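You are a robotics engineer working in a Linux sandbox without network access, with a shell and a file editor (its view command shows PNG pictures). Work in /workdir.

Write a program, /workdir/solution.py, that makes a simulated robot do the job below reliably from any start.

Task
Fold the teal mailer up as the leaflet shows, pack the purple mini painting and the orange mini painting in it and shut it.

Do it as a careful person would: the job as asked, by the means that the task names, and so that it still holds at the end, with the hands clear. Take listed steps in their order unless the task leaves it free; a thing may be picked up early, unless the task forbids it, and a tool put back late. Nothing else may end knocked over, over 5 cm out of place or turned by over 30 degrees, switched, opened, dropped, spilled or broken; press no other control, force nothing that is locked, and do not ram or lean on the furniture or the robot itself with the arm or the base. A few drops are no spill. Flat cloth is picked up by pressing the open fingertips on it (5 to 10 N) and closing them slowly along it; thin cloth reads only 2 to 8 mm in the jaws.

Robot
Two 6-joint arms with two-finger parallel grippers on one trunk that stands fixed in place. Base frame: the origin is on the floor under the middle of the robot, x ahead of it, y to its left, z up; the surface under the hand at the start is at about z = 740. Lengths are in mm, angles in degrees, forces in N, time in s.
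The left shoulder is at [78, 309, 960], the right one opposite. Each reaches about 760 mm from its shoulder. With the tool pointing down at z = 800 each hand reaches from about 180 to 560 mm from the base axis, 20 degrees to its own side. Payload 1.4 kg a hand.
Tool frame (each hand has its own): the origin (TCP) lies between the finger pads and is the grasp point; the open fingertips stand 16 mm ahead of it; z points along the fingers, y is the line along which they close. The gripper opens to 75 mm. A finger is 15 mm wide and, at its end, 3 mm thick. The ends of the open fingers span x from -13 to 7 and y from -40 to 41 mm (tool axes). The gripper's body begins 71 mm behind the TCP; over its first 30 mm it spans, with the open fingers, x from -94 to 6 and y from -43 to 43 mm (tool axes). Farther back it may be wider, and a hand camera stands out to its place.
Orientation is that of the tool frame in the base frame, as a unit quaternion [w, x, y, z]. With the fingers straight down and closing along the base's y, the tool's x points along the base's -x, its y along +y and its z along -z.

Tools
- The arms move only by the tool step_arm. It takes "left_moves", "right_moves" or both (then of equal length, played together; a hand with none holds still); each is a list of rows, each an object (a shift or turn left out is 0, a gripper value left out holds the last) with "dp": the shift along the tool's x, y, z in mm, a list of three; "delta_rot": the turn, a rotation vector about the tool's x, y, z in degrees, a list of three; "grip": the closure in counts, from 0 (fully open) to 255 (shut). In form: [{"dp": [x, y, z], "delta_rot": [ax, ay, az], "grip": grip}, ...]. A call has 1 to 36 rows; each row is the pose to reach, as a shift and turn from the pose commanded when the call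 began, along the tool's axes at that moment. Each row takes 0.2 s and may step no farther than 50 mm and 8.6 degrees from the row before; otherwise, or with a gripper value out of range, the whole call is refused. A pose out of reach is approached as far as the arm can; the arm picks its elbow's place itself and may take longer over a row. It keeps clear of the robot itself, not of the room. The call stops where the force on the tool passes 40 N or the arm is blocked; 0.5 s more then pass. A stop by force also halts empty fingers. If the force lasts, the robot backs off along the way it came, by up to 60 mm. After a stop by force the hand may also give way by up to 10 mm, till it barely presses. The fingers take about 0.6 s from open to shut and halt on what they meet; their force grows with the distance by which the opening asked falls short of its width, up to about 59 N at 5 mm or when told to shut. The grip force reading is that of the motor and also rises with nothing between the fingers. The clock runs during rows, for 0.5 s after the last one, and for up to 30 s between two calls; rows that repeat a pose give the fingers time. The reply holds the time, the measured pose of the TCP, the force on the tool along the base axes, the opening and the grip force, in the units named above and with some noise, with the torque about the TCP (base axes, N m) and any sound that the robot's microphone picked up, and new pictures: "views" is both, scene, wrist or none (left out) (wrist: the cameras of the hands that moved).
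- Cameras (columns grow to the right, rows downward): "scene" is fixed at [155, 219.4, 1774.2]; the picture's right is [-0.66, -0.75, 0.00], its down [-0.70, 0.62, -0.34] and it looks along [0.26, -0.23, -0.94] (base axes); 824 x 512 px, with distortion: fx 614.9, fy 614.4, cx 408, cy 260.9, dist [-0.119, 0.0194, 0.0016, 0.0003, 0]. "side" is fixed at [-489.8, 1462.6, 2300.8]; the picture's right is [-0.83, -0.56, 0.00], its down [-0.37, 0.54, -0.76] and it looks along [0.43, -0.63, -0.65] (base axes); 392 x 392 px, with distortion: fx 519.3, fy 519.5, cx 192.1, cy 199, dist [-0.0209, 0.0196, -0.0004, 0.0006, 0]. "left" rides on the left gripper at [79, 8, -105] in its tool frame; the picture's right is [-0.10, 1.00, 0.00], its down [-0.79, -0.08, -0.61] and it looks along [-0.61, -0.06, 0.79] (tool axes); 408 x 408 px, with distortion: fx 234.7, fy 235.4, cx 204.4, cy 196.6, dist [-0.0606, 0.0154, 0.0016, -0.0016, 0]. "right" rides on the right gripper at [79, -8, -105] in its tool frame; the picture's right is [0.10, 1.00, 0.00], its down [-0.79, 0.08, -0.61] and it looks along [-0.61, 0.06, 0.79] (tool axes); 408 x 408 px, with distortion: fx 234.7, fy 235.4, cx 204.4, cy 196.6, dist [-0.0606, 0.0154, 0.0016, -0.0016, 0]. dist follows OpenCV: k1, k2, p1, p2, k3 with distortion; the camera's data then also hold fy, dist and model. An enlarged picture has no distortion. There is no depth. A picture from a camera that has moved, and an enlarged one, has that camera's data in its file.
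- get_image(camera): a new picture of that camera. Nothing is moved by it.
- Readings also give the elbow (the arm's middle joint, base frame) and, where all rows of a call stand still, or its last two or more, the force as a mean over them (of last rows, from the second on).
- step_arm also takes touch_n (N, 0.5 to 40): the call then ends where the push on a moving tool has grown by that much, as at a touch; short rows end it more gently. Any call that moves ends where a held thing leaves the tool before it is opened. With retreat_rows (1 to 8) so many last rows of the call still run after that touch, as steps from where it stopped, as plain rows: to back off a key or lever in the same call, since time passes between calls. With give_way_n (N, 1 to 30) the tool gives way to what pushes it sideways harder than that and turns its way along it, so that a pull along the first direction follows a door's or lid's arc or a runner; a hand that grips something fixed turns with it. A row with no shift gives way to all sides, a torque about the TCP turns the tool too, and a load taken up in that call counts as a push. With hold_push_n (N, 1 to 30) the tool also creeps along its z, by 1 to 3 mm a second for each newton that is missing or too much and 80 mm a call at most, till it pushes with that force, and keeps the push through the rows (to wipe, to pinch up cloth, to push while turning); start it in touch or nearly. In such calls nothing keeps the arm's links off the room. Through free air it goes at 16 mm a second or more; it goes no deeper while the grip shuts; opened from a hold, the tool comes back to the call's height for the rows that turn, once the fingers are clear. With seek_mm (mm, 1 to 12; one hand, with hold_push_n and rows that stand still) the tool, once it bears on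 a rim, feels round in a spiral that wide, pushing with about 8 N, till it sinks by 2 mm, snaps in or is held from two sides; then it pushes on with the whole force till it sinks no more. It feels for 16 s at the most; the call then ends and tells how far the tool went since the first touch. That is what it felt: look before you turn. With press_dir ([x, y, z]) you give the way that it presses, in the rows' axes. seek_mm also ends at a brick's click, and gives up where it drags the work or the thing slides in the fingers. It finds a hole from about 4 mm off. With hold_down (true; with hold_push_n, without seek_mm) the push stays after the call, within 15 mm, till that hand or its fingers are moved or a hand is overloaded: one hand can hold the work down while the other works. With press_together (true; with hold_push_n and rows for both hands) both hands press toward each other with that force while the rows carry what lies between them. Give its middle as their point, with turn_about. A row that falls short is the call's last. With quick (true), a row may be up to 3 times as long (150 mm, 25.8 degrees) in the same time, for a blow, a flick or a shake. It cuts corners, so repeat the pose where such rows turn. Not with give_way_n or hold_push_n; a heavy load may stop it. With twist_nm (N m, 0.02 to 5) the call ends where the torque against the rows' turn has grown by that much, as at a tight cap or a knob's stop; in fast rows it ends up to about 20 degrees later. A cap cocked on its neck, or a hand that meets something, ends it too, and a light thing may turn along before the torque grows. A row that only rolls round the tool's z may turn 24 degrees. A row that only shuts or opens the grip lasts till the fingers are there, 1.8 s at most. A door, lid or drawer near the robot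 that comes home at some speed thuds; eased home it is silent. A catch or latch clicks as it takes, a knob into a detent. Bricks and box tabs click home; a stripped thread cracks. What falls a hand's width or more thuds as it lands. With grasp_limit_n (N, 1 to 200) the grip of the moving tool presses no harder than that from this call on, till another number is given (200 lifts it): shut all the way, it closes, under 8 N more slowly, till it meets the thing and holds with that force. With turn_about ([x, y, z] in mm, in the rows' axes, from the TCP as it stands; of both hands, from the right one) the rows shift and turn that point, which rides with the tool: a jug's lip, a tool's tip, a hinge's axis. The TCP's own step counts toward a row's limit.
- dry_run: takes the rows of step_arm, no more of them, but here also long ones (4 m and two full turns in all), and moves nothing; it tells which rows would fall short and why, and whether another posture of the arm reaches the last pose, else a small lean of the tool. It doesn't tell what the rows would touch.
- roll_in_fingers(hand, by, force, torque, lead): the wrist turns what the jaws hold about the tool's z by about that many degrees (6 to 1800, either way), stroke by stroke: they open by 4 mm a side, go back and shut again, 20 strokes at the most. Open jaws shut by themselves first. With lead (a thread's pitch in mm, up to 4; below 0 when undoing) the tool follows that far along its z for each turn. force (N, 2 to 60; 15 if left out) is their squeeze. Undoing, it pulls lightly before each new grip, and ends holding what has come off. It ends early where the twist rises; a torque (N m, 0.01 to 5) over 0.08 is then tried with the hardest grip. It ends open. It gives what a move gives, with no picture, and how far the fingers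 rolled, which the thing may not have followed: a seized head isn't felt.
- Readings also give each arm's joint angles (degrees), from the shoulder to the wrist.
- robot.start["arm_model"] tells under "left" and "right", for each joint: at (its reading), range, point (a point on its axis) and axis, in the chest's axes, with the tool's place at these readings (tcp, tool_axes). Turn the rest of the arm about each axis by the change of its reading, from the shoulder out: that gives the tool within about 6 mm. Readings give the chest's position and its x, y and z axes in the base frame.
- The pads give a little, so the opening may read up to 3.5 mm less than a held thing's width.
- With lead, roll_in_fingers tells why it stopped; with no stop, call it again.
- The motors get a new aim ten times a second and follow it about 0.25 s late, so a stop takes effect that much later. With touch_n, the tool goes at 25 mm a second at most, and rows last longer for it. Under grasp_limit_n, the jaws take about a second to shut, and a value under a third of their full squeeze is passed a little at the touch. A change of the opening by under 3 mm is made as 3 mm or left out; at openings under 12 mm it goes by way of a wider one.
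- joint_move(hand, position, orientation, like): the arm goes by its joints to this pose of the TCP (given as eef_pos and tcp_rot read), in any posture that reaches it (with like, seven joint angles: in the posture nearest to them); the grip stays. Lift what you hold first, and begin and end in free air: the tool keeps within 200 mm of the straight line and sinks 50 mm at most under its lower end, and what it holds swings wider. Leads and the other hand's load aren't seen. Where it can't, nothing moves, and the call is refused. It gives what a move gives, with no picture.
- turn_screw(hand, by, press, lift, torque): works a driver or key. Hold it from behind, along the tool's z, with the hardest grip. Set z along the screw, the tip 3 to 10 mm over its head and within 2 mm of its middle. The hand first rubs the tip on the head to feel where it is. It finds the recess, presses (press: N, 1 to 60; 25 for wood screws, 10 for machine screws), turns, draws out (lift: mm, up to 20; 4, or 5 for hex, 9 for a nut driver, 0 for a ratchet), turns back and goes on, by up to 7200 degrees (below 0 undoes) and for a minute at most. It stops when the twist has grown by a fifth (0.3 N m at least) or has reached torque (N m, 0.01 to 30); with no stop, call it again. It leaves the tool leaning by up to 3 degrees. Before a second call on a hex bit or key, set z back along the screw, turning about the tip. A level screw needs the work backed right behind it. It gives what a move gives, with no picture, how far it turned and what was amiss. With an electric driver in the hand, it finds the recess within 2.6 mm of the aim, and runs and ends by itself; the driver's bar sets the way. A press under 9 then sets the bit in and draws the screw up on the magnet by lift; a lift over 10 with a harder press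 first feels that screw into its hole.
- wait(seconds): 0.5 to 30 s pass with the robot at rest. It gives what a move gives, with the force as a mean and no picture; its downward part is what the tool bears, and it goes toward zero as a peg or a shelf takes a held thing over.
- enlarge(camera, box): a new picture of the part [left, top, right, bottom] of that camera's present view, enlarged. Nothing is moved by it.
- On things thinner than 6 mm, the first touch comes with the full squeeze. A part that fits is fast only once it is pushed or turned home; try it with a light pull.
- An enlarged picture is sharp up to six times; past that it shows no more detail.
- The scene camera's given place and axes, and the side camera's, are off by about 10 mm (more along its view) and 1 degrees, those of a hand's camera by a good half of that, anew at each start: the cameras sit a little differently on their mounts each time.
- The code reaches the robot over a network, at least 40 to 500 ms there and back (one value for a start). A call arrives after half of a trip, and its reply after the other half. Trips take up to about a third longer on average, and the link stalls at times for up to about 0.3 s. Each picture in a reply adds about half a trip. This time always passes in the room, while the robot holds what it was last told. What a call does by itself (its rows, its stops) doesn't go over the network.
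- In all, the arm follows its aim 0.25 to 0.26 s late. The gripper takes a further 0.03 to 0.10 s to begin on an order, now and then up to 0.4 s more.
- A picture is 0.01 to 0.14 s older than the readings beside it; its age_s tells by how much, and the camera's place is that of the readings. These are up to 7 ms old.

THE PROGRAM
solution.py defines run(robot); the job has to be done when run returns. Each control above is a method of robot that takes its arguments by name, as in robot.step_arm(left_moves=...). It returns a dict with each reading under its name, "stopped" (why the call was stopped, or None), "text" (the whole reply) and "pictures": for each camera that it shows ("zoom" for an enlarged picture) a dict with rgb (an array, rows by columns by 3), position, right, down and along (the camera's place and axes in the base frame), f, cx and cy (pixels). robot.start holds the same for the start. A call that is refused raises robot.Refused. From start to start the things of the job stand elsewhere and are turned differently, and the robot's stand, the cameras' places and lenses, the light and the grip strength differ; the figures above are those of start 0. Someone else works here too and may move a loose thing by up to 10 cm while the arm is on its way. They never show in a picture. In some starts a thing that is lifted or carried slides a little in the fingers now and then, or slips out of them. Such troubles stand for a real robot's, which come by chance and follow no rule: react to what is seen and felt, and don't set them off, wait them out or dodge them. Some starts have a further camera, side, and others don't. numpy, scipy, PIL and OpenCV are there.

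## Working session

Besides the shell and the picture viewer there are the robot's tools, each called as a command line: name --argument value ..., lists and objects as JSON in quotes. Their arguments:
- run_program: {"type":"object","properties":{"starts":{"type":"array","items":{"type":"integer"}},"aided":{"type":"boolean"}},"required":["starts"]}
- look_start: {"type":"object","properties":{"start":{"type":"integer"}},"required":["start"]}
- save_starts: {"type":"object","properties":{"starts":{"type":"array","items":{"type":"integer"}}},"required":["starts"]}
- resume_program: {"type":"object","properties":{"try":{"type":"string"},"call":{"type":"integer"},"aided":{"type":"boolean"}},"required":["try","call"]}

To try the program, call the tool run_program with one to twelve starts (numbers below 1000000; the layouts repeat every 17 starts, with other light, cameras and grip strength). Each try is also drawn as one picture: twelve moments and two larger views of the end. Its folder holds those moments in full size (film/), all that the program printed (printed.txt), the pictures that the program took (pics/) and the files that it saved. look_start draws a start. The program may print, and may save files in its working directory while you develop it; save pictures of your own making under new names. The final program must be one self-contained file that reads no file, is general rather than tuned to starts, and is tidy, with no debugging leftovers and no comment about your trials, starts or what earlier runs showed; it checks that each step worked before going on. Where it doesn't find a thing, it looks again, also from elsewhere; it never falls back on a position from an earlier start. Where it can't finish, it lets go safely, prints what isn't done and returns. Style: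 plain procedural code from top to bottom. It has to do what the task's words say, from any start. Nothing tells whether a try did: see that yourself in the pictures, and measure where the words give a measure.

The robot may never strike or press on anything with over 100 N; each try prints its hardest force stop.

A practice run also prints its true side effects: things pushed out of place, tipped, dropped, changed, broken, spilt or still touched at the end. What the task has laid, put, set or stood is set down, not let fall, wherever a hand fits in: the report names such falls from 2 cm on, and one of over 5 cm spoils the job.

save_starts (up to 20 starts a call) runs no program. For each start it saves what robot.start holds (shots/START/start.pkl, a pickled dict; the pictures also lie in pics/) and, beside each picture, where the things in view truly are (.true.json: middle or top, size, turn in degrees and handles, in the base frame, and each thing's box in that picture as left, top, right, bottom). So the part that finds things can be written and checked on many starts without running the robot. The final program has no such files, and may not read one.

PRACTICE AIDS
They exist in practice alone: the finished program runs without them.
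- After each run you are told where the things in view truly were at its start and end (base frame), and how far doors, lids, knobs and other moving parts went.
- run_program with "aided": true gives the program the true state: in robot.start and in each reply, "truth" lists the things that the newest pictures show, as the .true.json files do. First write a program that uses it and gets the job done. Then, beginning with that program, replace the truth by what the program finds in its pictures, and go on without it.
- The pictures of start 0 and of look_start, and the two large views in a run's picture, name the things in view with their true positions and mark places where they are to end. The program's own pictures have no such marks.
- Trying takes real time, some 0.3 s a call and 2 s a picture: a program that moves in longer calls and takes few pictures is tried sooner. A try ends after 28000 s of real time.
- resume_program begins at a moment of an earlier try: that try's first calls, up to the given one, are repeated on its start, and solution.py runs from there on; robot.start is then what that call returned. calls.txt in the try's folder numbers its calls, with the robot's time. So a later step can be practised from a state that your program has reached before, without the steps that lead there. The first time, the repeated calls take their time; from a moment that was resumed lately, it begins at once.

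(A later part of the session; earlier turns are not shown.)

```bash
cd /workdir/dev; cat src/30_model* src/40_vision*
```

```text
# ---------------------------------------------------------------- the mailer's shape

def mirrored(half):
    """Outline from its right half."""
    return half + [(-x, y) for x, y in half[::-1] if x]


def make_panels():
    """For each panel: its parent, a point of its crease, the way it extends, and its flat outline."""
    panels = {
        "base": (None, (0, 0), (0, 0), mirrored([(88.2, -56.5), (88.2, 56.5)])),
        "front": ("base", (0, -56.5), (0, -1), mirrored(
            [(0, -108.5), (5.5, -109.9), (9.5, -113.9), (10.9, -119.3), (85.8, -119.3), (85.8, -56.5)])),
        "back": ("base", (0, 56.5), (0, 1), mirrored([(85.8, 56.5), (85.8, 119.4)])),
        "lid": ("back", (0, 119.4), (0, 1), mirrored([(77.8, 119.4), (77.8, 228.6)])),
        "flap": ("lid", (0, 228.6), (0, 1), mirrored(
            [(72.5, 228.6), (72.5, 262), (70.8, 270.6), (66, 278), (58.9, 282.7), (50.2, 284.3)])),
    }
    ear = [(85, 59.8), (133.6, 59.8), (137.6, 63.8), (137.6, 101.4), (112.3, 115.4), (85, 117.2)]
    for hand in SIDE:
        s = -SIDE[hand]
        sided = {
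            "front ear": ("front", 85, [(x, -y) for x, y in ear]),
            "back ear": ("back", 85, ear),
            "outer": ("base", 88.2, [(88.2, -57.9), (151.7, -57.9), (151.7, 57.9), (88.2, 57.9)]),
            "top": (hand + " outer", 151.2, [(151.7, -53.7), (158, -53.7), (158, 53.7), (151.7, 53.7)]),
            "inner": (hand + " top", 158, [(158, -53.7), (219.4, -50.8), (219.4, -40), (222.5, -38.3), (222.5, -20.3),
                                           (219.4, -18.5), (219.4, 18.5), (222.5, 20.3), (222.5, 38.3), (219.4, 40),
                                           (219.4, 50.8), (158, 53.7)]),
            "wing": ("lid", 77.3, [(77.8, 122.1), (85.9, 123.3), (95, 126.9), (104.1, 133.5), (113, 142.1),
                                   (122, 153.7), (130.9, 167.4), (130.9, 202.5), (77.8, 221.2)]),
        }
        for name, (parent, crease, outline) in sided.items():
            panels[hand + " " + name] = (parent, (s * crease, 0), (s, 0), [(s * x, y) for x, y in outline])
    return panels


PANELS = make_panels()
HALF = 1.5  # half the card's thickness


def edge_samples(outline):
    """Points along an outline in the card's middle plane, and their outward normals."""
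    corners = vec(*outline)
    following = np.roll(corners, -1, 0)
    sense = np.sign((corners[:, 0] * following[:, 1] - corners[:, 1] * following[:, 0]).sum())
    points, normals = [], []
    for a, b in zip(corners, following):
        length = np.linalg.norm(b - a)
        for along in np.linspace(2, length - 2, int(length / 4)) if length > 6 else []:
            points.append([*(a + (b - a) * along / length), HALF])
            normals.append(sense * vec(b[1] - a[1], a[0] - b[0], 0) / length)
    return vec(*points), vec(*normals)


EDGES = {name: edge_samples(panel[3]) for name, panel in PANELS.items()}


def panel_frames(place, folds):
    """Rotation and shift that take each panel from the flat blank to where it stands."""
    frames = {}
    for name, (parent, crease, outward, _) in PANELS.items():
        if parent is None:
            frames[name] = rot([0, 0, place[2]]), vec(place[0], place[1], TABLE)
            continue
        turn = rot(np.cross(vec(*outward, 0), UP) * folds.get(name, 0))
        pivot = vec(*crease, HALF)
        axes, shift = frames[parent]
        frames[name] = axes @ turn, shift + axes @ (pivot - turn @ pivot)
    return frames


def fold(name):
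    return S["folds"].get(name, 0)


def mailer_points():
    """Points all over the panels as they are known to stand."""
    clouds = [np.zeros((1, 3))]
    for name, (axes, shift) in panel_frames(S["place"], S["folds"]).items() if S["folds"] else ():
        rim = EDGES[name][0]
        clouds += [(rim + (rim.mean(0) - rim) * part) @ axes.T + shift for part in (0, .25, .5, .75)]
    return np.vstack(clouds)


def at(x, y, z):
    """A point of the mailer's frame in the base frame."""
    return vec(S["place"][0], S["place"][1], TABLE) + along(x, y, z)


def along(x, y, z):
    """A direction of the mailer's frame in the base frame."""
    return rot([0, 0, S["place"][2]]) @ vec(x, y, z)


# ---------------------------------------------------------------- seeing

def camera_of(picture):
    u, _, v = np.linalg.svd(np.column_stack([picture["right"], picture["down"], picture["along"]]))
    return dict(position=vec(*picture["position"]), axes=u @ v, rgb=picture["rgb"].astype(np.float32),
                focal=vec(picture["f"], picture.get("fy", picture["f"])), centre=vec(picture["cx"], picture["cy"]),
                dist=picture.get("dist", [0] * 5))


def shifted(camera, change):
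    """The camera turned about and shifted along its own axes."""
    return dict(camera, axes=camera["axes"] @ rot(change[:3]), position=camera["position"] + camera["axes"] @ change[3:])


def mounted(camera, hand, zero, mount):
    """A hand's camera where it truly is, given the joints' zero offsets and the mount's error."""
    tcp, axes = arm_pose(hand, camera["joints"] + zero)[:2]
    position, turn = camera["in_tool"]
    return shifted(dict(camera, position=tcp + axes @ position, axes=axes @ turn), mount)


def photo(name):
    """A new picture with the best known place of its camera."""
    camera = camera_of(S["robot"].get_image(camera=name)["pictures"][name])
    if name == "scene":
        return shifted(camera, S["scene error"])
    tcp, axes = read_pose(name)
    camera.update(joints=read_joints(name), in_tool=(axes.T @ (camera["position"] - tcp), axes.T @ camera["axes"]))
    return mounted(camera, name, S[name]["zero"], S[name]["mount"])


def project(camera, points):
    """Pixels of points; those behind or far beside the camera land well outside the picture."""
    local = (points - camera["position"]) @ camera["axes"]
    depth = np.maximum(local[..., 2], 5)
    x, y = local[..., 0] / depth, local[..., 1] / depth
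    k1, k2, p1, p2 = camera["dist"][:4]
    r2 = np.minimum(x * x + y * y, 2)
    scale, xy = 1 + k1 * r2 + k2 * r2 * r2, np.clip(x * y, -1, 1)
    bent = np.stack([x * scale + 2 * p1 * xy + p2 * (r2 + 2 * np.minimum(x * x, 2)),
                     y * scale + 2 * p2 * xy + p1 * (r2 + 2 * np.minimum(y * y, 2))], -1)
    return camera["centre"] + camera["focal"] * bent


def sample(image, pixels):
    pixels = pixels.astype(np.float32)
    return cv2.remap(image, pixels[..., 0], pixels[..., 1], cv2.INTER_LINEAR)


def tealness(rgb):
    return (rgb[..., 1] - rgb[..., 0]) / (rgb[..., 1] + rgb[..., 0] + 20)


def card_vote(rgb):
    """1 where a pixel shows teal card, -1 where it shows something else, 0 where it is too dark to tell."""
    return np.where(tealness(rgb) > .12, 1, np.where(rgb[..., 0] > 80, -1, 0)).astype(np.float32)


def table_grid(centre, reach, cell, height=0):
    """Points of a level plane as a picture whose rows go along x and whose columns go along y."""
    steps = np.arange(-reach, reach + 1, cell)
    x, y = np.meshgrid(centre[0] + steps, centre[1] + steps, indexing="ij")
    return np.stack([x, y, np.full(x.shape, TABLE + height)], -1)


def silhouette(camera, frames):
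    mask = np.zeros(camera["rgb"].shape[:2], np.uint8)
    for name, (axes, shift) in frames.items():
        corners = vec(*PANELS[name][3])
        steps = np.linspace(corners, np.roll(corners, -1, 0), 4, endpoint=False, axis=1).reshape(-1, 2)
        for z in (0, 2 * HALF):
            pixels = project(camera, np.c_[steps, np.full(len(steps), z)] @ axes.T + shift)
            cv2.fillPoly(mask, [np.round(pixels * 8).astype(np.int32)], 255, shift=3)
    return mask


def search_mailer(camera, place, folds, reach, turns):
    """The place within reach of a guess, and among the given turns, where the mailer's shape fits best."""
    cell, size = 5, 300
    seen = card_vote(sample(camera["rgb"], project(camera, table_grid(place, size + reach, cell, 3))))
    above = dict(camera, rgb=np.zeros((400, 400)), axes=DOWN, focal=vec(1, 1) * .5 * (camera["position"][2] - TABLE),
                 centre=vec(200, 200) + .5 * (place[:2] - camera["position"][:2]) * (1, -1), dist=[0] * 5)
    pixels = project(above, table_grid(place, size, cell, 3))
    best = -np.inf, place
    for turn in turns:
        shape = sample(silhouette(above, panel_frames(place + (0, 0, turn), folds)), pixels) / np.float32(255)
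        score = cv2.matchTemplate(seen, 1.5 * shape - .5 * cv2.dilate(shape, np.ones((9, 9))), cv2.TM_CCORR)
        i, j = np.unravel_index(score.argmax(), score.shape)
        best = max(best, (score[i, j] / shape.sum(), place + (i * cell - reach, j * cell - reach, turn)),
                   key=lambda pair: pair[0])
    return best


def rim_pixels(camera, name, axes, shift):
    """Where the middle of a panel's rim lies in a picture, and the directions across it, outward."""
    points, normals = EDGES[name]
    middle, onward, outward = (project(camera, flat @ axes.T + shift)
                               for flat in (points, points + np.cross(UP, normals), points + normals))
    across = (onward - middle)[:, ::-1] * (1, -1)
    across /= np.linalg.norm(across, axis=1)[:, None] + 1e-9
    return middle, across * np.sign(((outward - middle) * across).sum(1))[:, None]


def match_outline(camera, place, folds, reach):
    """Find the mailer's rim against its background within reach pixels of where the model has it."""
    frames = panel_frames(place, folds)
    mask = silhouette(camera, frames)
    offsets = np.arange(-reach - 6, reach + 6.1, .5)
    matches, expected = {}, 0
    for name, (axes, shift) in frames.items():
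        middle, across = rim_pixels(camera, name, axes, shift)
        upper = project(camera, (EDGES[name][0] + UP) @ axes.T + shift)
        points = EDGES[name][0] + np.sign(((upper - middle) * across).sum(1))[:, None] * HALF * UP
        pixels = project(camera, points @ axes.T + shift)
        rim = (sample(mask, (pixels + 2 * across)[None])[0] < 60) & (sample(mask, (pixels - 2 * across)[None])[0] > 200)
        if not rim.any():
            continue
        points, pixels, across = points[rim], pixels[rim], across[rim]
        rgb = sample(camera["rgb"], pixels[:, None] + across[:, None] * offsets[None, :, None])
        teal, red = tealness(rgb), rgb[..., 0]
        plausible = (np.maximum(teal[:, :-24], teal[:, 6:-18]) > .12) & (teal[:, 18:-6] < .02) & (red[:, 18:-6] > 70)
        rise = red[:, 14:-10] - red[:, 10:-14]
        peak = np.clip(np.where(plausible, rise, 0).argmax(1), 1, rise.shape[1] - 2)
        row = np.arange(len(peak))
        before, top, after = (rise[row, peak + k] for k in (-1, 0, 1))
        found = offsets[12 + peak] + np.clip(.25 * (before - after) / np.minimum(before - 2 * top + after, -1e-3), -.3, .3)
        good = plausible[row, peak] & (top > 15)
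        expected += len(points)
        if good.any():
            matches[name] = points[good], (pixels + across * found[:, None])[good], across[good]
    return matches, expected


def misfit(camera, place, folds, matches):
    """Distance in pixels of each matched rim point from the model."""
    frames = panel_frames(place, folds)
    points = np.vstack([m[0] @ frames[name][0].T + frames[name][1] for name, m in matches.items()])
    found, across = (np.vstack([m[k] for m in matches.values()]) for k in (1, 2))
    return ((project(camera, points) - found) * across).sum(1)


def fit_outline(model, values, weights, reaches=(24, 14, 8, 4, 3)):
    """Adjust values till model(values) = (camera, place, folds) fits the picture.

    Returns the values, the matches, and the number and share of rim points that agree.
    """
    prior = vec(*values)
    for reach in reaches:
        matches, expected = match_outline(*model(values), reach)
        if sum(len(m[0]) for m in matches.values()) < 15:
            return prior, {}, 0, 0
        values = least_squares(lambda v: np.r_[misfit(*model(v), matches), (v - prior) * weights], values,
                               loss="cauchy", f_scale=reach / 5, x_scale=1.0, max_nfev=12).x
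    agree = (abs(misfit(*model(values), matches)) < 1).sum()
    return values, matches, agree, agree / expected


def fit_camera(camera, place):
    """Where a camera stands, judged by the flat blank at a given place."""
    rough = search_mailer(camera, place, {}, 60, range(-12, 13, 4))[1]
    turn = rot([0, 0, place[2] - rough[2]])
    camera = dict(camera, axes=turn @ camera["axes"],
                  position=turn @ (camera["position"] - vec(*rough[:2], 0)) + vec(*place[:2], 0))
    change, matches, agree, share = fit_outline(lambda v: (shifted(camera, v), place, {}), np.zeros(6), .02)
    return shifted(camera, change), matches, agree, share


def calibration_views(hand, count):
    """Safe poses, as unlike as can be, from which the hand's camera sees the blank."""
    random = np.random.default_rng(0)
    views = []
    for _ in range(2500):
        point = vec(random.uniform(300, 480), SIDE[hand] * random.uniform(-60, 260), TABLE + random.uniform(70, 150))
        side = random.uniform(0, 360)
        axes = rot(vec(cos(side), sin(side), 0) * random.uniform(0, 50)) @ rot(UP * random.uniform(-90, 90)) @ DOWN
        lens, sight, wrist = point + axes @ vec(77, 0, -121), axes @ vec(-.61, 0, .79), point + axes @ vec(-46, 0, -182)
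        if sight[2] > -.55 or lens[2] < TABLE + 140 or min(lens[0], wrist[0] - 40) < 220 or wrist[1] < -300:
            continue
        q, spare = arm_joints(hand, point - axes @ TIP, axes)
        off = np.linalg.norm(lens + sight * (TABLE - lens[2]) / sight[2] - at(0, 40, 0))
        if spare > 12:
            views.append((off, q, way(point, axes, OPEN)))
    parked = hand_balls(OTHER[hand], parking(OTHER[hand]), OPEN)
    views = [view for view in sorted(views, key=lambda view: view[0])[:200] if arm_gap(hand_balls(hand, view[2], OPEN), parked) > 25]
    views = views[:max(3 * count, sum(view[0] < 110 for view in views))]
    chosen = views[:1]
    while len(chosen) < count:
        chosen.append(max(views, key=lambda view: min(np.linalg.norm((view[1] - c[1]) * (2, 1, 1, 1, 1.5, .7)) for c in chosen)))
    return [view[2] for view in sorted(chosen, key=lambda view: view[1][5])]


def calibrate():
    """Find the joints' zero offsets and the cameras' mounts from pictures of the flat blank.

    Returns the pictures, or none if they don't agree, as when the blank was moved meanwhile.
    """
    shots = []
    for hand in SIDE:
        for view in calibration_views(hand, 9):
            travel(hand, view)
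            camera = photo(hand)
            _, matches, agree, share = fit_camera(camera, S["place"])
            if agree > 100 and share > .45:
                shots.append((hand, camera, matches))
        park(hand)
    if min(sum(shot[0] == hand for shot in shots) for hand in SIDE) < 5:
        return []

    def errors(v):
        own = {"left": v[:12], "right": v[12:24]}
        return np.concatenate([misfit(mounted(camera, hand, own[hand][:6], own[hand][6:]), S["place"] + v[24:], {}, matches)
                               for hand, camera, matches in shots])

    weights = np.r_[np.tile([10, 10, 10, 2, 2, 2, 10, 10, 10, 1, 1, 1], 2), 0, 0, 0]
    v = least_squares(lambda v: np.r_[errors(v), v * weights], np.zeros(27), loss="soft_l1", f_scale=3, max_nfev=20).x
    if np.percentile(abs(errors(v)), 90) > 1.5:
        return []
    S["left"].update(zero=v[:6], mount=v[6:12])
    S["right"].update(zero=v[12:18], mount=v[18:24])
    S["place"] = S["place"] + v[24:]
    for hand in SIDE:
        S[hand]["pose"] = true_pose(hand)
    return [mounted(camera, hand, S[hand]["zero"], S[hand]["mount"]) for hand, camera, _ in shots]


def overviews():
    """Pictures from all three cameras, with the hands parked."""
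    park("left", "right")
    return [photo(name) for name in ("left", "right", "scene")]


def find_blank():
    """Find the flat blank anywhere on the table."""
    for _ in range(3):
        found = [(*search_mailer(camera, vec(380, 100, 0), {}, 300, range(-180, 180, 6)), camera) for camera in overviews()]
        score, S["place"], _ = max(found, key=lambda entry: entry[0])
        if score > .5:
            return
        for hand in SIDE:
            travel(hand, way((330, 60 * SIDE[hand], 960), DOWN, OPEN))
            score, S["place"] = search_mailer(photo(hand), vec(380, 100, 0), {}, 300, range(-180, 180, 6))
            park(hand)
            if score > .5:
                return
    raise Trouble("the flat mailer was not found")


def measure_table(cameras):
    """The table's near edge, its right edge, and how far ahead it is free."""
    cell = 5
    grid = table_grid((450, -50), 600, cell)
    xs, ys = grid[:, 0, 0], grid[0, :, 1]
    blank = np.zeros(grid.shape[:2], np.uint8)
    for name, (axes, shift) in panel_frames(S["place"], {}).items():
        corners = np.pad(vec(*PANELS[name][3]), ((0, 0), (0, 1))) @ axes.T + shift
        cv2.fillPoly(blank, [np.int32((corners[:, 1::-1] - (ys[0], xs[0])) / cell)], 1)
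    beside = cv2.dilate(blank, np.ones((13, 13))) > cv2.dilate(blank, np.ones((7, 7)))
    free = blank > 0
    for camera in cameras:
        rgb = sample(camera["rgb"], project(camera, grid))
        tint = np.log((rgb[..., ::2] + 5) / (rgb[..., 1:2] + 5))
        lit = (rgb[..., 0] > 80) & (tint[..., 1] < -.1) & (tint[..., 0] > -.05)
        if (lit & beside).sum() > 50:
            free |= lit & (np.linalg.norm(tint - np.median(tint[lit & beside], 0), axis=-1) < .09)
    free = cv2.morphologyEx(free.astype(np.uint8), cv2.MORPH_CLOSE, np.ones((5, 5)))
    free = cv2.morphologyEx(free, cv2.MORPH_OPEN, np.ones((5, 5))) > 0
    middle = free[:, (ys > -130) & (ys < 190)]
    near = xs[np.argmax(middle.mean(1) > .3)]
    far = xs[np.argmax(((middle.mean(1) < .75) & (xs > 560)) | (xs > 850))]
    right = ys[np.argmax(free[(xs > near + 60) & (xs < 560)].mean(0) > .25)]
    S["table"] = dict(near=near, far=far, right=right)


def hangs_on(name, ancestor):
    return name is not None and (name == ancestor or hangs_on(PANELS[name][0], ancestor))


def scan_fold(camera, name):
    """The angle of a fold at which the teal faces that it moves end where the picture's teal ends."""
    teal = np.clip(tealness(camera["rgb"]) / .25, 0, 1)

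    def score(angle):
        total = -.03 * abs(angle - fold(name))
        for part, (axes, shift) in panel_frames(S["place"], dict(S["folds"], **{name: angle})).items():
            if hangs_on(part, name):
                facing = np.sign((camera["position"] - shift) @ axes[:, 2])
                pixels, across = rim_pixels(camera, part, axes, shift + facing * HALF * axes[:, 2])
                total += (sample(teal, (pixels - 1.5 * across)[None]) - sample(teal, (pixels + 1.5 * across)[None])).sum()
        return total

    return float(max(range(-6, 121), key=score))


def fit_mailer(camera, loose):
    """Fit the mailer's place and the loose folds to a picture; True if that explains it."""
    def model(v):
        return camera, v[:3], dict(S["folds"], **dict(zip(loose, v[3:])))

    before = S["place"], dict(S["folds"])
    values = np.r_[S["place"], [fold(name) for name in loose]]
    values, _, agree, share = fit_outline(model, values, np.r_[.1, .1, .2, np.full(len(loose), .05)])
    S["place"] = values[:3]
    if loose and agree >= 40:
        for name in loose:
            S["folds"][name] = scan_fold(camera, name)
        S["place"], _, agree, share = fit_outline(lambda v: (camera, v, S["folds"]), S["place"], vec(.1, .1, .2), (6, 3))
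    if agree < 40 or share < .3:
        S["place"], S["folds"] = before
        return False
    return True


def shows_card(camera, points):
    """Whether a camera sees teal card at most of the given points of the mailer's frame."""
    pixels = project(camera, vec(*(at(*point) for point in points)))
    return card_vote(sample(camera["rgb"], pixels[None])).mean() > 0


def locate(hand, loose=()):
    """Bring the mailer's place up to date from a hand's camera, looking from elsewhere if need be."""
    near = photo(hand)
    if fit_mailer(near, loose):
        return
    last, cameras = S["place"], (near, photo("scene"))
    for reach, turns in ((120, range(-40, 41, 5)), (250, range(-180, 180, 6))):
        for camera in cameras:
            S["place"] = search_mailer(camera, last, S["folds"], reach, turns)[1]
            if fit_mailer(camera, loose):
                return
    S["place"] = last
    raise Trouble("the mailer was not found")


# ---------------------------------------------------------------- the paintings

PAINTING = vec(102, 51, 18)
CORNERS = vec(*[(x, y, z) for x in (-.5, .5) for y in (-.5, .5) for z in (0, 1)]) * PAINTING


def paint_mask(rgb, colour):
    red, green, blue = np.moveaxis(cv2.GaussianBlur(rgb, (0, 0), .7) + 8, -1, 0)
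    if colour == "purple":
        return (blue > 1.13 * green) & (red > .98 * green) & (blue - green > 9)
    return (red > 1.36 * green) & (red > 1.7 * blue) & (red > 70)


def see_painting(camera, colour, height=0):
    """Place (x, y, turn) of a painting that lies at a height, and its misfit in mm; None if not in view."""
    mask = paint_mask(camera["rgb"], colour).astype(np.uint8)
    grid = table_grid((400, -60), 480, 3, height + PAINTING[2] / 2)
    pixels = project(camera, grid)
    flat = cv2.morphologyEx(sample(mask, pixels), cv2.MORPH_CLOSE, np.ones((7, 7)))
    flat[grid[..., 0] < S["table"]["near"] - 60] = 0
    count, labels, stats, _ = cv2.connectedComponentsWithStats(flat)
    if count < 2 or stats[1:, 4].max() < 200:
        return None
    blob = labels == 1 + stats[1:, 4].argmax()
    (x, y), _, turn = cv2.minAreaRect(grid[blob][:, :2].astype(np.float32))
    region = np.zeros_like(mask)
    cv2.fillConvexPoly(region, cv2.convexHull(np.int32(pixels[cv2.dilate(blob.astype(np.uint8), np.ones((5, 5))) > 0])), 1)
    ways = np.array([(cos(a), sin(a)) for a in range(0, 360, 10)]).T
    spots = np.argwhere(mask & region)[:, ::-1]
    extent = (spots @ ways).max(0)
    beyond = sample(camera["rgb"], (spots[(spots @ ways).argmax(0)] + 4 * ways.T)[None])[0]
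    hidden = np.ptp(beyond, axis=1) < .18 * beyond.max(1) + 3
    scale = np.linalg.norm(camera["position"] - (x, y, TABLE)) / camera["focal"][0]

    def errors(v):
        """Where the robot or the picture's edge hides a side, the painting may reach farther than it is seen to."""
        corners = CORNERS @ rot([0, 0, v[2]]).T + (v[0], v[1], TABLE + height)
        excess = ((project(camera, corners) @ ways).max(0) - extent) * scale
        return np.where(hidden & (excess > 0), .01 * excess, excess)

    fit = min((least_squares(errors, [x, y, turn + quarter], loss="soft_l1", f_scale=1.5) for quarter in (0, 90)),
              key=lambda result: result.cost)
    return fit.x, np.sqrt(np.mean(fit.fun ** 2)) + 20 * max(0, hidden.mean() - .55)
```

```bash
cd /workdir/dev; cat src/50_handle* src/90_main*
```

```text
def find_painting(colour):
    """Look for a painting from more and more places till it is seen whole."""
    stands = [None, (340, -200, 0), (420, -120, 0), (300, -280, -20), (330, -60, 20), (440, -260, 0)]
    partly = []
    for stand in stands:
        if stand:
            travel("right", way((*stand[:2], 930), rot(stand[2] * UP) @ rot([0, -4, 0]) @ DOWN, OPEN))
        for name in ("right", "scene"):
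            seen = see_painting(photo(name), colour)
            if seen and seen[1] < 5:
                return seen[0]
            partly += [seen] if seen else []
    if not partly:
        raise Trouble("the %s painting was not found" % colour)
    return min(partly, key=lambda seen: seen[1])[0]


def painting_grasp(place, level=False):
    """The least slanted waypoint that takes a painting across its width, or None."""
    slants = [(0, 0)] if level else sorted(((a, b) for a in range(-15, 16, 5) for b in range(-35, 36, 5)),
                                           key=lambda slant: 3 * abs(slant[0]) + abs(slant[1]))
    for slant in slants:
        options = [way((place[0], place[1], TABLE + 5), rot(UP * (place[2] + flip)) @ DOWN @ rot([*slant, 0]), 68)
                   for flip in (0, 180)]
        best = max(options, key=lambda w: margin("right", w))
        if min(margin("right", raised(best, z)) for z in (0, 70)) > 3:
            return best
    return None


def take_painting(colour, level=False):
    """Grip a painting where it lies. Returns its place and the grasp."""
    for _ in range(4):
        place = find_painting(colour)
        grasp = painting_grasp(place, level) or painting_grasp(place)
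        if grasp is None:
            raise Trouble("the %s painting is out of reach" % colour)
        travel("right", raised(grasp, 70))
        seen = see_painting(photo("right"), colour)
        if not seen or seen[1] > 4 or np.linalg.norm(seen[0][:2] - place[:2]) > 25:
            park("right")
            continue
        place = seen[0]
        grasp = painting_grasp(place, level) or painting_grasp(place) or grasp
        travel("right", raised(grasp, 40))
        move({"right": [raised(grasp, 24)]})
        settle("right")
        move({"right": [grasp]}, step=8)
        move({"right": [dict(grasp, width=SHUT)]}, dwell=4, grasp_limit_n=GRIP)
        if holds_painting():
            return place, grasp
        move({"right": [dict(grasp, width=OPEN), raised(grasp, 70)]}, grasp_limit_n=200)
        park("right")
    raise Trouble("the %s painting could not be gripped" % colour)


def holds_painting():
    return abs(opening("right") - PAINTING[1] + 1) < 5


def set_aside(colour):
    """Lay a painting by the table's right edge, clear of the folding and where it can be gripped upright."""
    aside = max(-335, S["table"]["right"] + 80)
    for _ in range(4):
        place = find_painting(colour)
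        inmost = (CORNERS @ rot([0, 0, place[2]]).T)[:, 1].max() + place[1]
        if inmost < aside + 40 and painting_grasp(place, level=True):
            S[colour] = place
            return
        other = find_painting("orange" if colour == "purple" else "purple")
        place, grasp = take_painting(colour)
        spots = [vec(x, aside) for x in range(int(max(280, S["table"]["near"] + 70)), 521, 10)]
        spot = max(spots, key=lambda s: min(np.linalg.norm(s - other[:2]), 135) - .01 * abs(s[0] - 520 * (colour == "orange")))
        goals = [dict(grasp, point=vec(*spot, TABLE + 5), axes=rot(UP * (flip - place[2])) @ grasp["axes"], width=SHUT)
                 for flip in (0, 180)]
        goal = max(goals, key=lambda w: margin("right", w))
        move({"right": [here("right", 24 * UP)]})
        move({"right": swing_path("right", here("right"), raised(goal, 24))}, step=20, turn=5)
        if holds_painting():
            move({"right": [dict(goal, push=-1.5 * UP)]}, step=6)
        move({"right": [here("right", width=70)]}, dwell=2, grasp_limit_n=200)
        move({"right": [here("right", 70 * UP)]})
        park("right")
    raise Trouble("the %s painting could not be set aside" % colour)


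# ---------------------------------------------------------------- sliding the blank

# Pairs of inside corners of the blank's outline that two fingertips can steer it by.
CORNER_PAIRS = [((-144, -64), (144, 64)), ((-144, 64), (144, -64)), ((-100, 123), (144, -64)), ((100, 123), (-144, -64)),
                ((-100, 123), (100, 123))]


def on_blank(place, x, y):
    return vec(place[0], place[1], TABLE) + rot([0, 0, place[2]]) @ vec(x, y, 0)


def slide_path(start, goal, count=12):
    """Places from start to goal that keep the blank short of the table's far limit."""
    outline = np.vstack([panel[3] for panel in PANELS.values()])
    first, last = on_blank(start, 0, 55), on_blank(goal, 0, 55)
    path = []
    for part in np.linspace(0, 1, count + 1):
        turn = start[2] + wrap(goal[2] - start[2]) * part
        x, y, _ = first + (last - first) * part - rot([0, 0, turn]) @ vec(0, 55, 0)
        farthest = x + (outline @ vec(cos(turn), -sin(turn))).max()
        path.append(vec(x - max(0, farthest - S["table"]["far"] + 10) * (0 < part < 1), y, turn))
    return path


def fingertip_tracks(hand, corner, path):
    """For several leans of a shut hand, waypoints that come down before a corner of the blank and follow it as far as they can."""
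    mouth = corner + np.sign(corner) * ((10, 3) if corner[1] > 100 else (6, 6))
    points = [on_blank(path[0], *mouth)] + [on_blank(place, *corner) for place in path]
    for lean, bearing in ((15, None), (20, 70), (25, None), (20, 110), (35, None), (45, None)):
        track = []
        for before, point in zip(points[:1] + points, points):
            toward = (vec(60, 420 * SIDE[hand], 0) - point) * (1, 1, 0) if bearing is None else vec(cos(bearing), SIDE[hand] * sin(bearing), 0)
            axes = tool_axes(leaning(toward, lean), np.cross(UP, toward if bearing == 70 else -toward))
            onward = (point - before) / (np.linalg.norm(point - before) + 1e-6)
            hard = way(point, axes, SHUT, 4 * onward - 2 * UP)
            if min(margin(hand, hard), margin(hand, raised(hard, 50))) < 3 or point[0] < S["table"]["near"] + 12:
                break
            track.append(dict(hard, push=1.6 * (onward - UP)))
        yield lean, track, [hand_balls(hand, waypoint, SHUT) for waypoint in track]


def plan_slide(path):
    """The two hands' tracks that take the blank farthest along a path, with the least lean."""
    best = 0, {}
    for pair in CORNER_PAIRS:
        for corners in (pair, pair[::-1]):
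            options = [fingertip_tracks(hand, corner, path) for hand, corner in zip(SIDE, corners)]
            for left, right in itertools.product(*options):
                count = ([arm_gap(*balls) > 5 for balls in zip(left[2], right[2])] + [False]).index(False)
                score = count - max(left[0], right[0]) / 12 - (left[0] + right[0]) / 100
                if count > 2 and (score > best[0] or not best[1]):
                    best = score, {"left": left[1][:count], "right": right[1][:count]}
    if not best[1]:
        raise Trouble("no corners of the blank can be reached")
    return best[1]


def steer(tracks):
    """Draw fingertips lightly over the table along their tracks, pulling as hard as friction asks."""
    pulls = {hand: np.zeros(3) for hand in tracks}
    stages = list(zip(*tracks.values()))
    for stage in stages + stages[-1:] * 3:
        move({hand: [dict(goal, push=goal["push"] + pulls[hand])] for hand, goal in zip(tracks, stage)}, step=8)
        lags = {hand: (goal["point"] - true_tip(hand)) * (1, 1, 0) for hand, goal in zip(tracks, stage)}
        print('   ', *[f"{h[0]} lag{lags[h][:2]} z{true_tip(h)[2]-TABLE:.1f} pull{np.linalg.norm(pulls[h]):.1f}" for h in tracks])
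        if stage is stages[-1] and max(map(np.linalg.norm, lags.values())) < 3:
            return
        for hand, lag in lags.items():
            pulls[hand] += .1 * lag
            pulls[hand] *= min(1, 4 / (np.linalg.norm(pulls[hand]) + 1e-6))


def slide_blank(goal):
    """Steer the blank to a place with a fingertip of each hand in a corner of its outline."""
    for _ in range(9):
        park("left", "right")
        locate("right")
        print('  slide from', S['place'], 'to', goal)
        x, y, turn = S["place"] - goal
        if -15 < x < 9 and abs(y) < 22 and abs(wrap(turn)) < 5:
            return
        path = slide_path(S["place"], goal)
        tracks = plan_slide(path)
        print('  plan', [(loc(t[0]['point']).round(), round(np.degrees(np.arccos(-t[0]['axes'][2,2]))), len(t)) for t in tracks.values()])
        for hand in SIDE:
            travel(hand, raised(tracks[hand][0], 50))
        locate("right")
        seen, S["place"] = S["place"], path[0]
        if np.linalg.norm(wrap(seen - path[0]) * (1, 1, 3)) > 15:
            S["place"] = seen
            continue
        for track in tracks.values():
            track[:2] = [carried(waypoint, seen) for waypoint in track[:2]]
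        move({hand: [raised(tracks[hand][0], 8)] for hand in SIDE})
        settle(*SIDE)
        move({hand: [dict(tracks[hand][0], push=-3 * UP)] for hand in SIDE}, step=4)
        steer({hand: track[1:] for hand, track in tracks.items()})
        move({hand: [eased(hand), raised(eased(hand), 50)] for hand in SIDE}, step=12)
        S["place"] = path[len(tracks["left"]) - 2]
    raise Trouble("the blank could not be slid into place")


# ---------------------------------------------------------------- the job

def begin(robot):
    S.update({"robot": robot, "reply": robot.start, "clicks": 0, "folds": {}, "scene error": np.zeros(6)})
    for hand in SIDE:
        S[hand] = dict(zero=np.zeros(6), mount=np.zeros(6), tip=TIP)
        take_over(hand)


def survey():
    """Find the blank, calibrate the arms and cameras on it, and measure the table."""
    for _ in range(3):
        find_blank()
        cameras = calibrate()
        if cameras:
            break
    else:
        raise Trouble("the arms could not be calibrated")
    left, right, scene = overviews()
    fitted, _, agree, _ = fit_camera(scene, S["place"])
    if agree > 60:
        S["scene error"] = np.r_[rotvec(scene["axes"].T @ fitted["axes"]), (fitted["position"] - scene["position"]) @ scene["axes"]]
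    measure_table(cameras + [left, right, shifted(scene, S["scene error"])])


def work_place():
    """Where the folding begins: front wall to the robot, and the lid clear of the far things."""
    table = S["table"]
    x = min(max(min(350, table["far"] - 295), table["near"] + 80), 375)
    return vec(x, max(-335, table["right"] + 80) + 355, -90)


def attempt(step, *arguments):
    """Do a step; if it goes wrong, free the hands and begin it again."""
    for _ in range(2):
        try:
            return step(*arguments)
        except Trouble as trouble:
            print("trying again, as", trouble)
            free_hands()
    return step(*arguments)


def folding_place():
    return vec(366, 20, -90)


def lay_out():
    slide_blank(work_place())


def raise_back_wall():
    for _ in range(8):
        look("right", "back", "right back ear")
        if fold("back") > 36:
            return
        if fold("back") > 12:
            stand_back_wall()
        elif fold("right back ear") > 11:
            start_back_wall()
        else:
            lift_back_ear()
    raise Trouble("the back wall would not come up")


def raise_front_wall():
    for _ in range(7):
        look("right", "front", "back", "right back ear")
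        if fold("front") > 73:
            return
        shift_mailer(vec(max(390, S["table"]["near"] + 128), work_place()[1], -81))
        if fold("front") > 12:
            crease_front_wall()
        else:
            start_front_wall()
    raise Trouble("the front wall would not come up")


def finish_back_wall():
    for _ in range(4):
        look("right", "back", "right back ear")
        if fold("back") > 72:
            return
        shift_mailer(folding_place())
        crease_back_wall()
    raise Trouble("the back wall would not stay up")


def turn_ears_in(hand):
    ears = {end: "%s %s ear" % (hand, end) for end in ("back", "front")}
    for _ in range(4):
        look(hand, "front", "back", *ears.values())
        ends = [end for end, name in ears.items() if fold(name) < 68]
        if not ends:
            return
        shift_mailer(folding_place())
        hold_side(OTHER[hand], (0, -20))
        for end in ends:
            fold_ear(hand, end)
        let_up(OTHER[hand])
    raise Trouble("the %s ears would not stay in" % hand)


def lock_side(hand):
    for _ in range(4):
        look(hand, *([] if locked(OTHER[hand]) or locked(hand) else ["front", "back"]))
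        if locked(hand):
            beside = [(-SIDE[hand] * x, y, 10) for x in (115, 130, 145) for y in (-30, 0, 30)]
            if not shows_card(photo(hand), beside):
                return
            for name in side_folds(0, 0, hand):
                del S["folds"][name]
        shift_mailer(folding_place())
        if not locked(OTHER[hand]) and min(fold("front"), fold("back")) < 77:
            right_walls()
            look(hand, "front", "back")
        roll_side(hand)
    raise Trouble("the %s side would not lock" % hand)


def pack_painting(colour, layer):
    for _ in range(3):
        look("right")
        shift_mailer(packing_place(), ["right"])
        if pack(colour, layer):
            return
    raise Trouble("the %s painting did not get into the box" % colour)


def turn_wings_in():
    """Crease the right wing and the flap while the left hand holds the lid, then the left wing likewise."""
    for _ in range(6):
        look("right", "lid", "flap", "right wing", "left wing")
        if min(fold("right wing"), fold("left wing")) > 77 and fold("flap") > 50:
            return
        shift_mailer(folding_place(), ["right"])
        if fold("right wing") > 77 and fold("flap") > 50:
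            park("left")
            clamp("right", pose("right", (30, -57, 44), 0, 46, -180, 32), 45, 40)
            bear_down("right", 14)
            crease("left", "left wing", wing_pusher("left"), 163, 92, 5.5)
            let_go("right", 10, 45)
            continue
        clamp("left", on_panel("lid", S["folds"], 62, 190, 20, 44, hand="left"), 85, 40)
        bear_down("left", 12)
        if fold("right wing") <= 77:
            crease("right", "right wing", wing_pusher("right"), 162, 92, 5.5)
        if fold("flap") <= 50:
            crease("right", "flap", flap_pusher, 112, 63, 6)
        let_go("left", 85)
    raise Trouble("the lid's wings and flap would not stay in")


def close_lid():
    for _ in range(4):
        look("right", "lid")
        if fold("lid") > 72:
            if shows_card(photo("right"), [(x, -70, 30) for x in range(-40, 41, 10)]):
                raise Trouble("the flap is outside the front wall")
            if press_lid("right"):
                return
        else:
            locate("right", ["flap"])
            shift_mailer(folding_place(), ["right"])
            shut_lid("left")
    raise Trouble("the lid would not shut")


STEPS = [
    ("finding the mailer", survey),
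    ("laying the purple painting aside", set_aside, "purple"),
    ("laying the orange painting aside", set_aside, "orange"),
    ("laying the blank out", lay_out),
    ("lifting the back wall", raise_back_wall),
    ("folding the front wall up", raise_front_wall),
    ("folding the back wall up", finish_back_wall),
    ("folding the right ears in", turn_ears_in, "right"),
    ("folding the left ears in", turn_ears_in, "left"),
    ("locking the right side", lock_side, "right"),
    ("locking the left side", lock_side, "left"),
    ("packing the purple painting", pack_painting, "purple", 0),
    ("packing the orange painting", pack_painting, "orange", 1),
    ("folding the wings and the flap in", turn_wings_in),
    ("shutting the lid", close_lid),
]


def run(robot):
    dev_start(robot)
    for index, (_, step, *arguments) in enumerate(STEPS):
        if SKIP(index): continue
        try:
            attempt(step, *arguments)
        except (Trouble, robot.Refused) as trouble:
            print("stopped, as", trouble)
            print("not done:", "; ".join(entry[0] for entry in STEPS[index:]))
            free_hands()
            return
        DONE(index)
    park("left", "right")
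    print("the mailer is folded, packed and shut")
```

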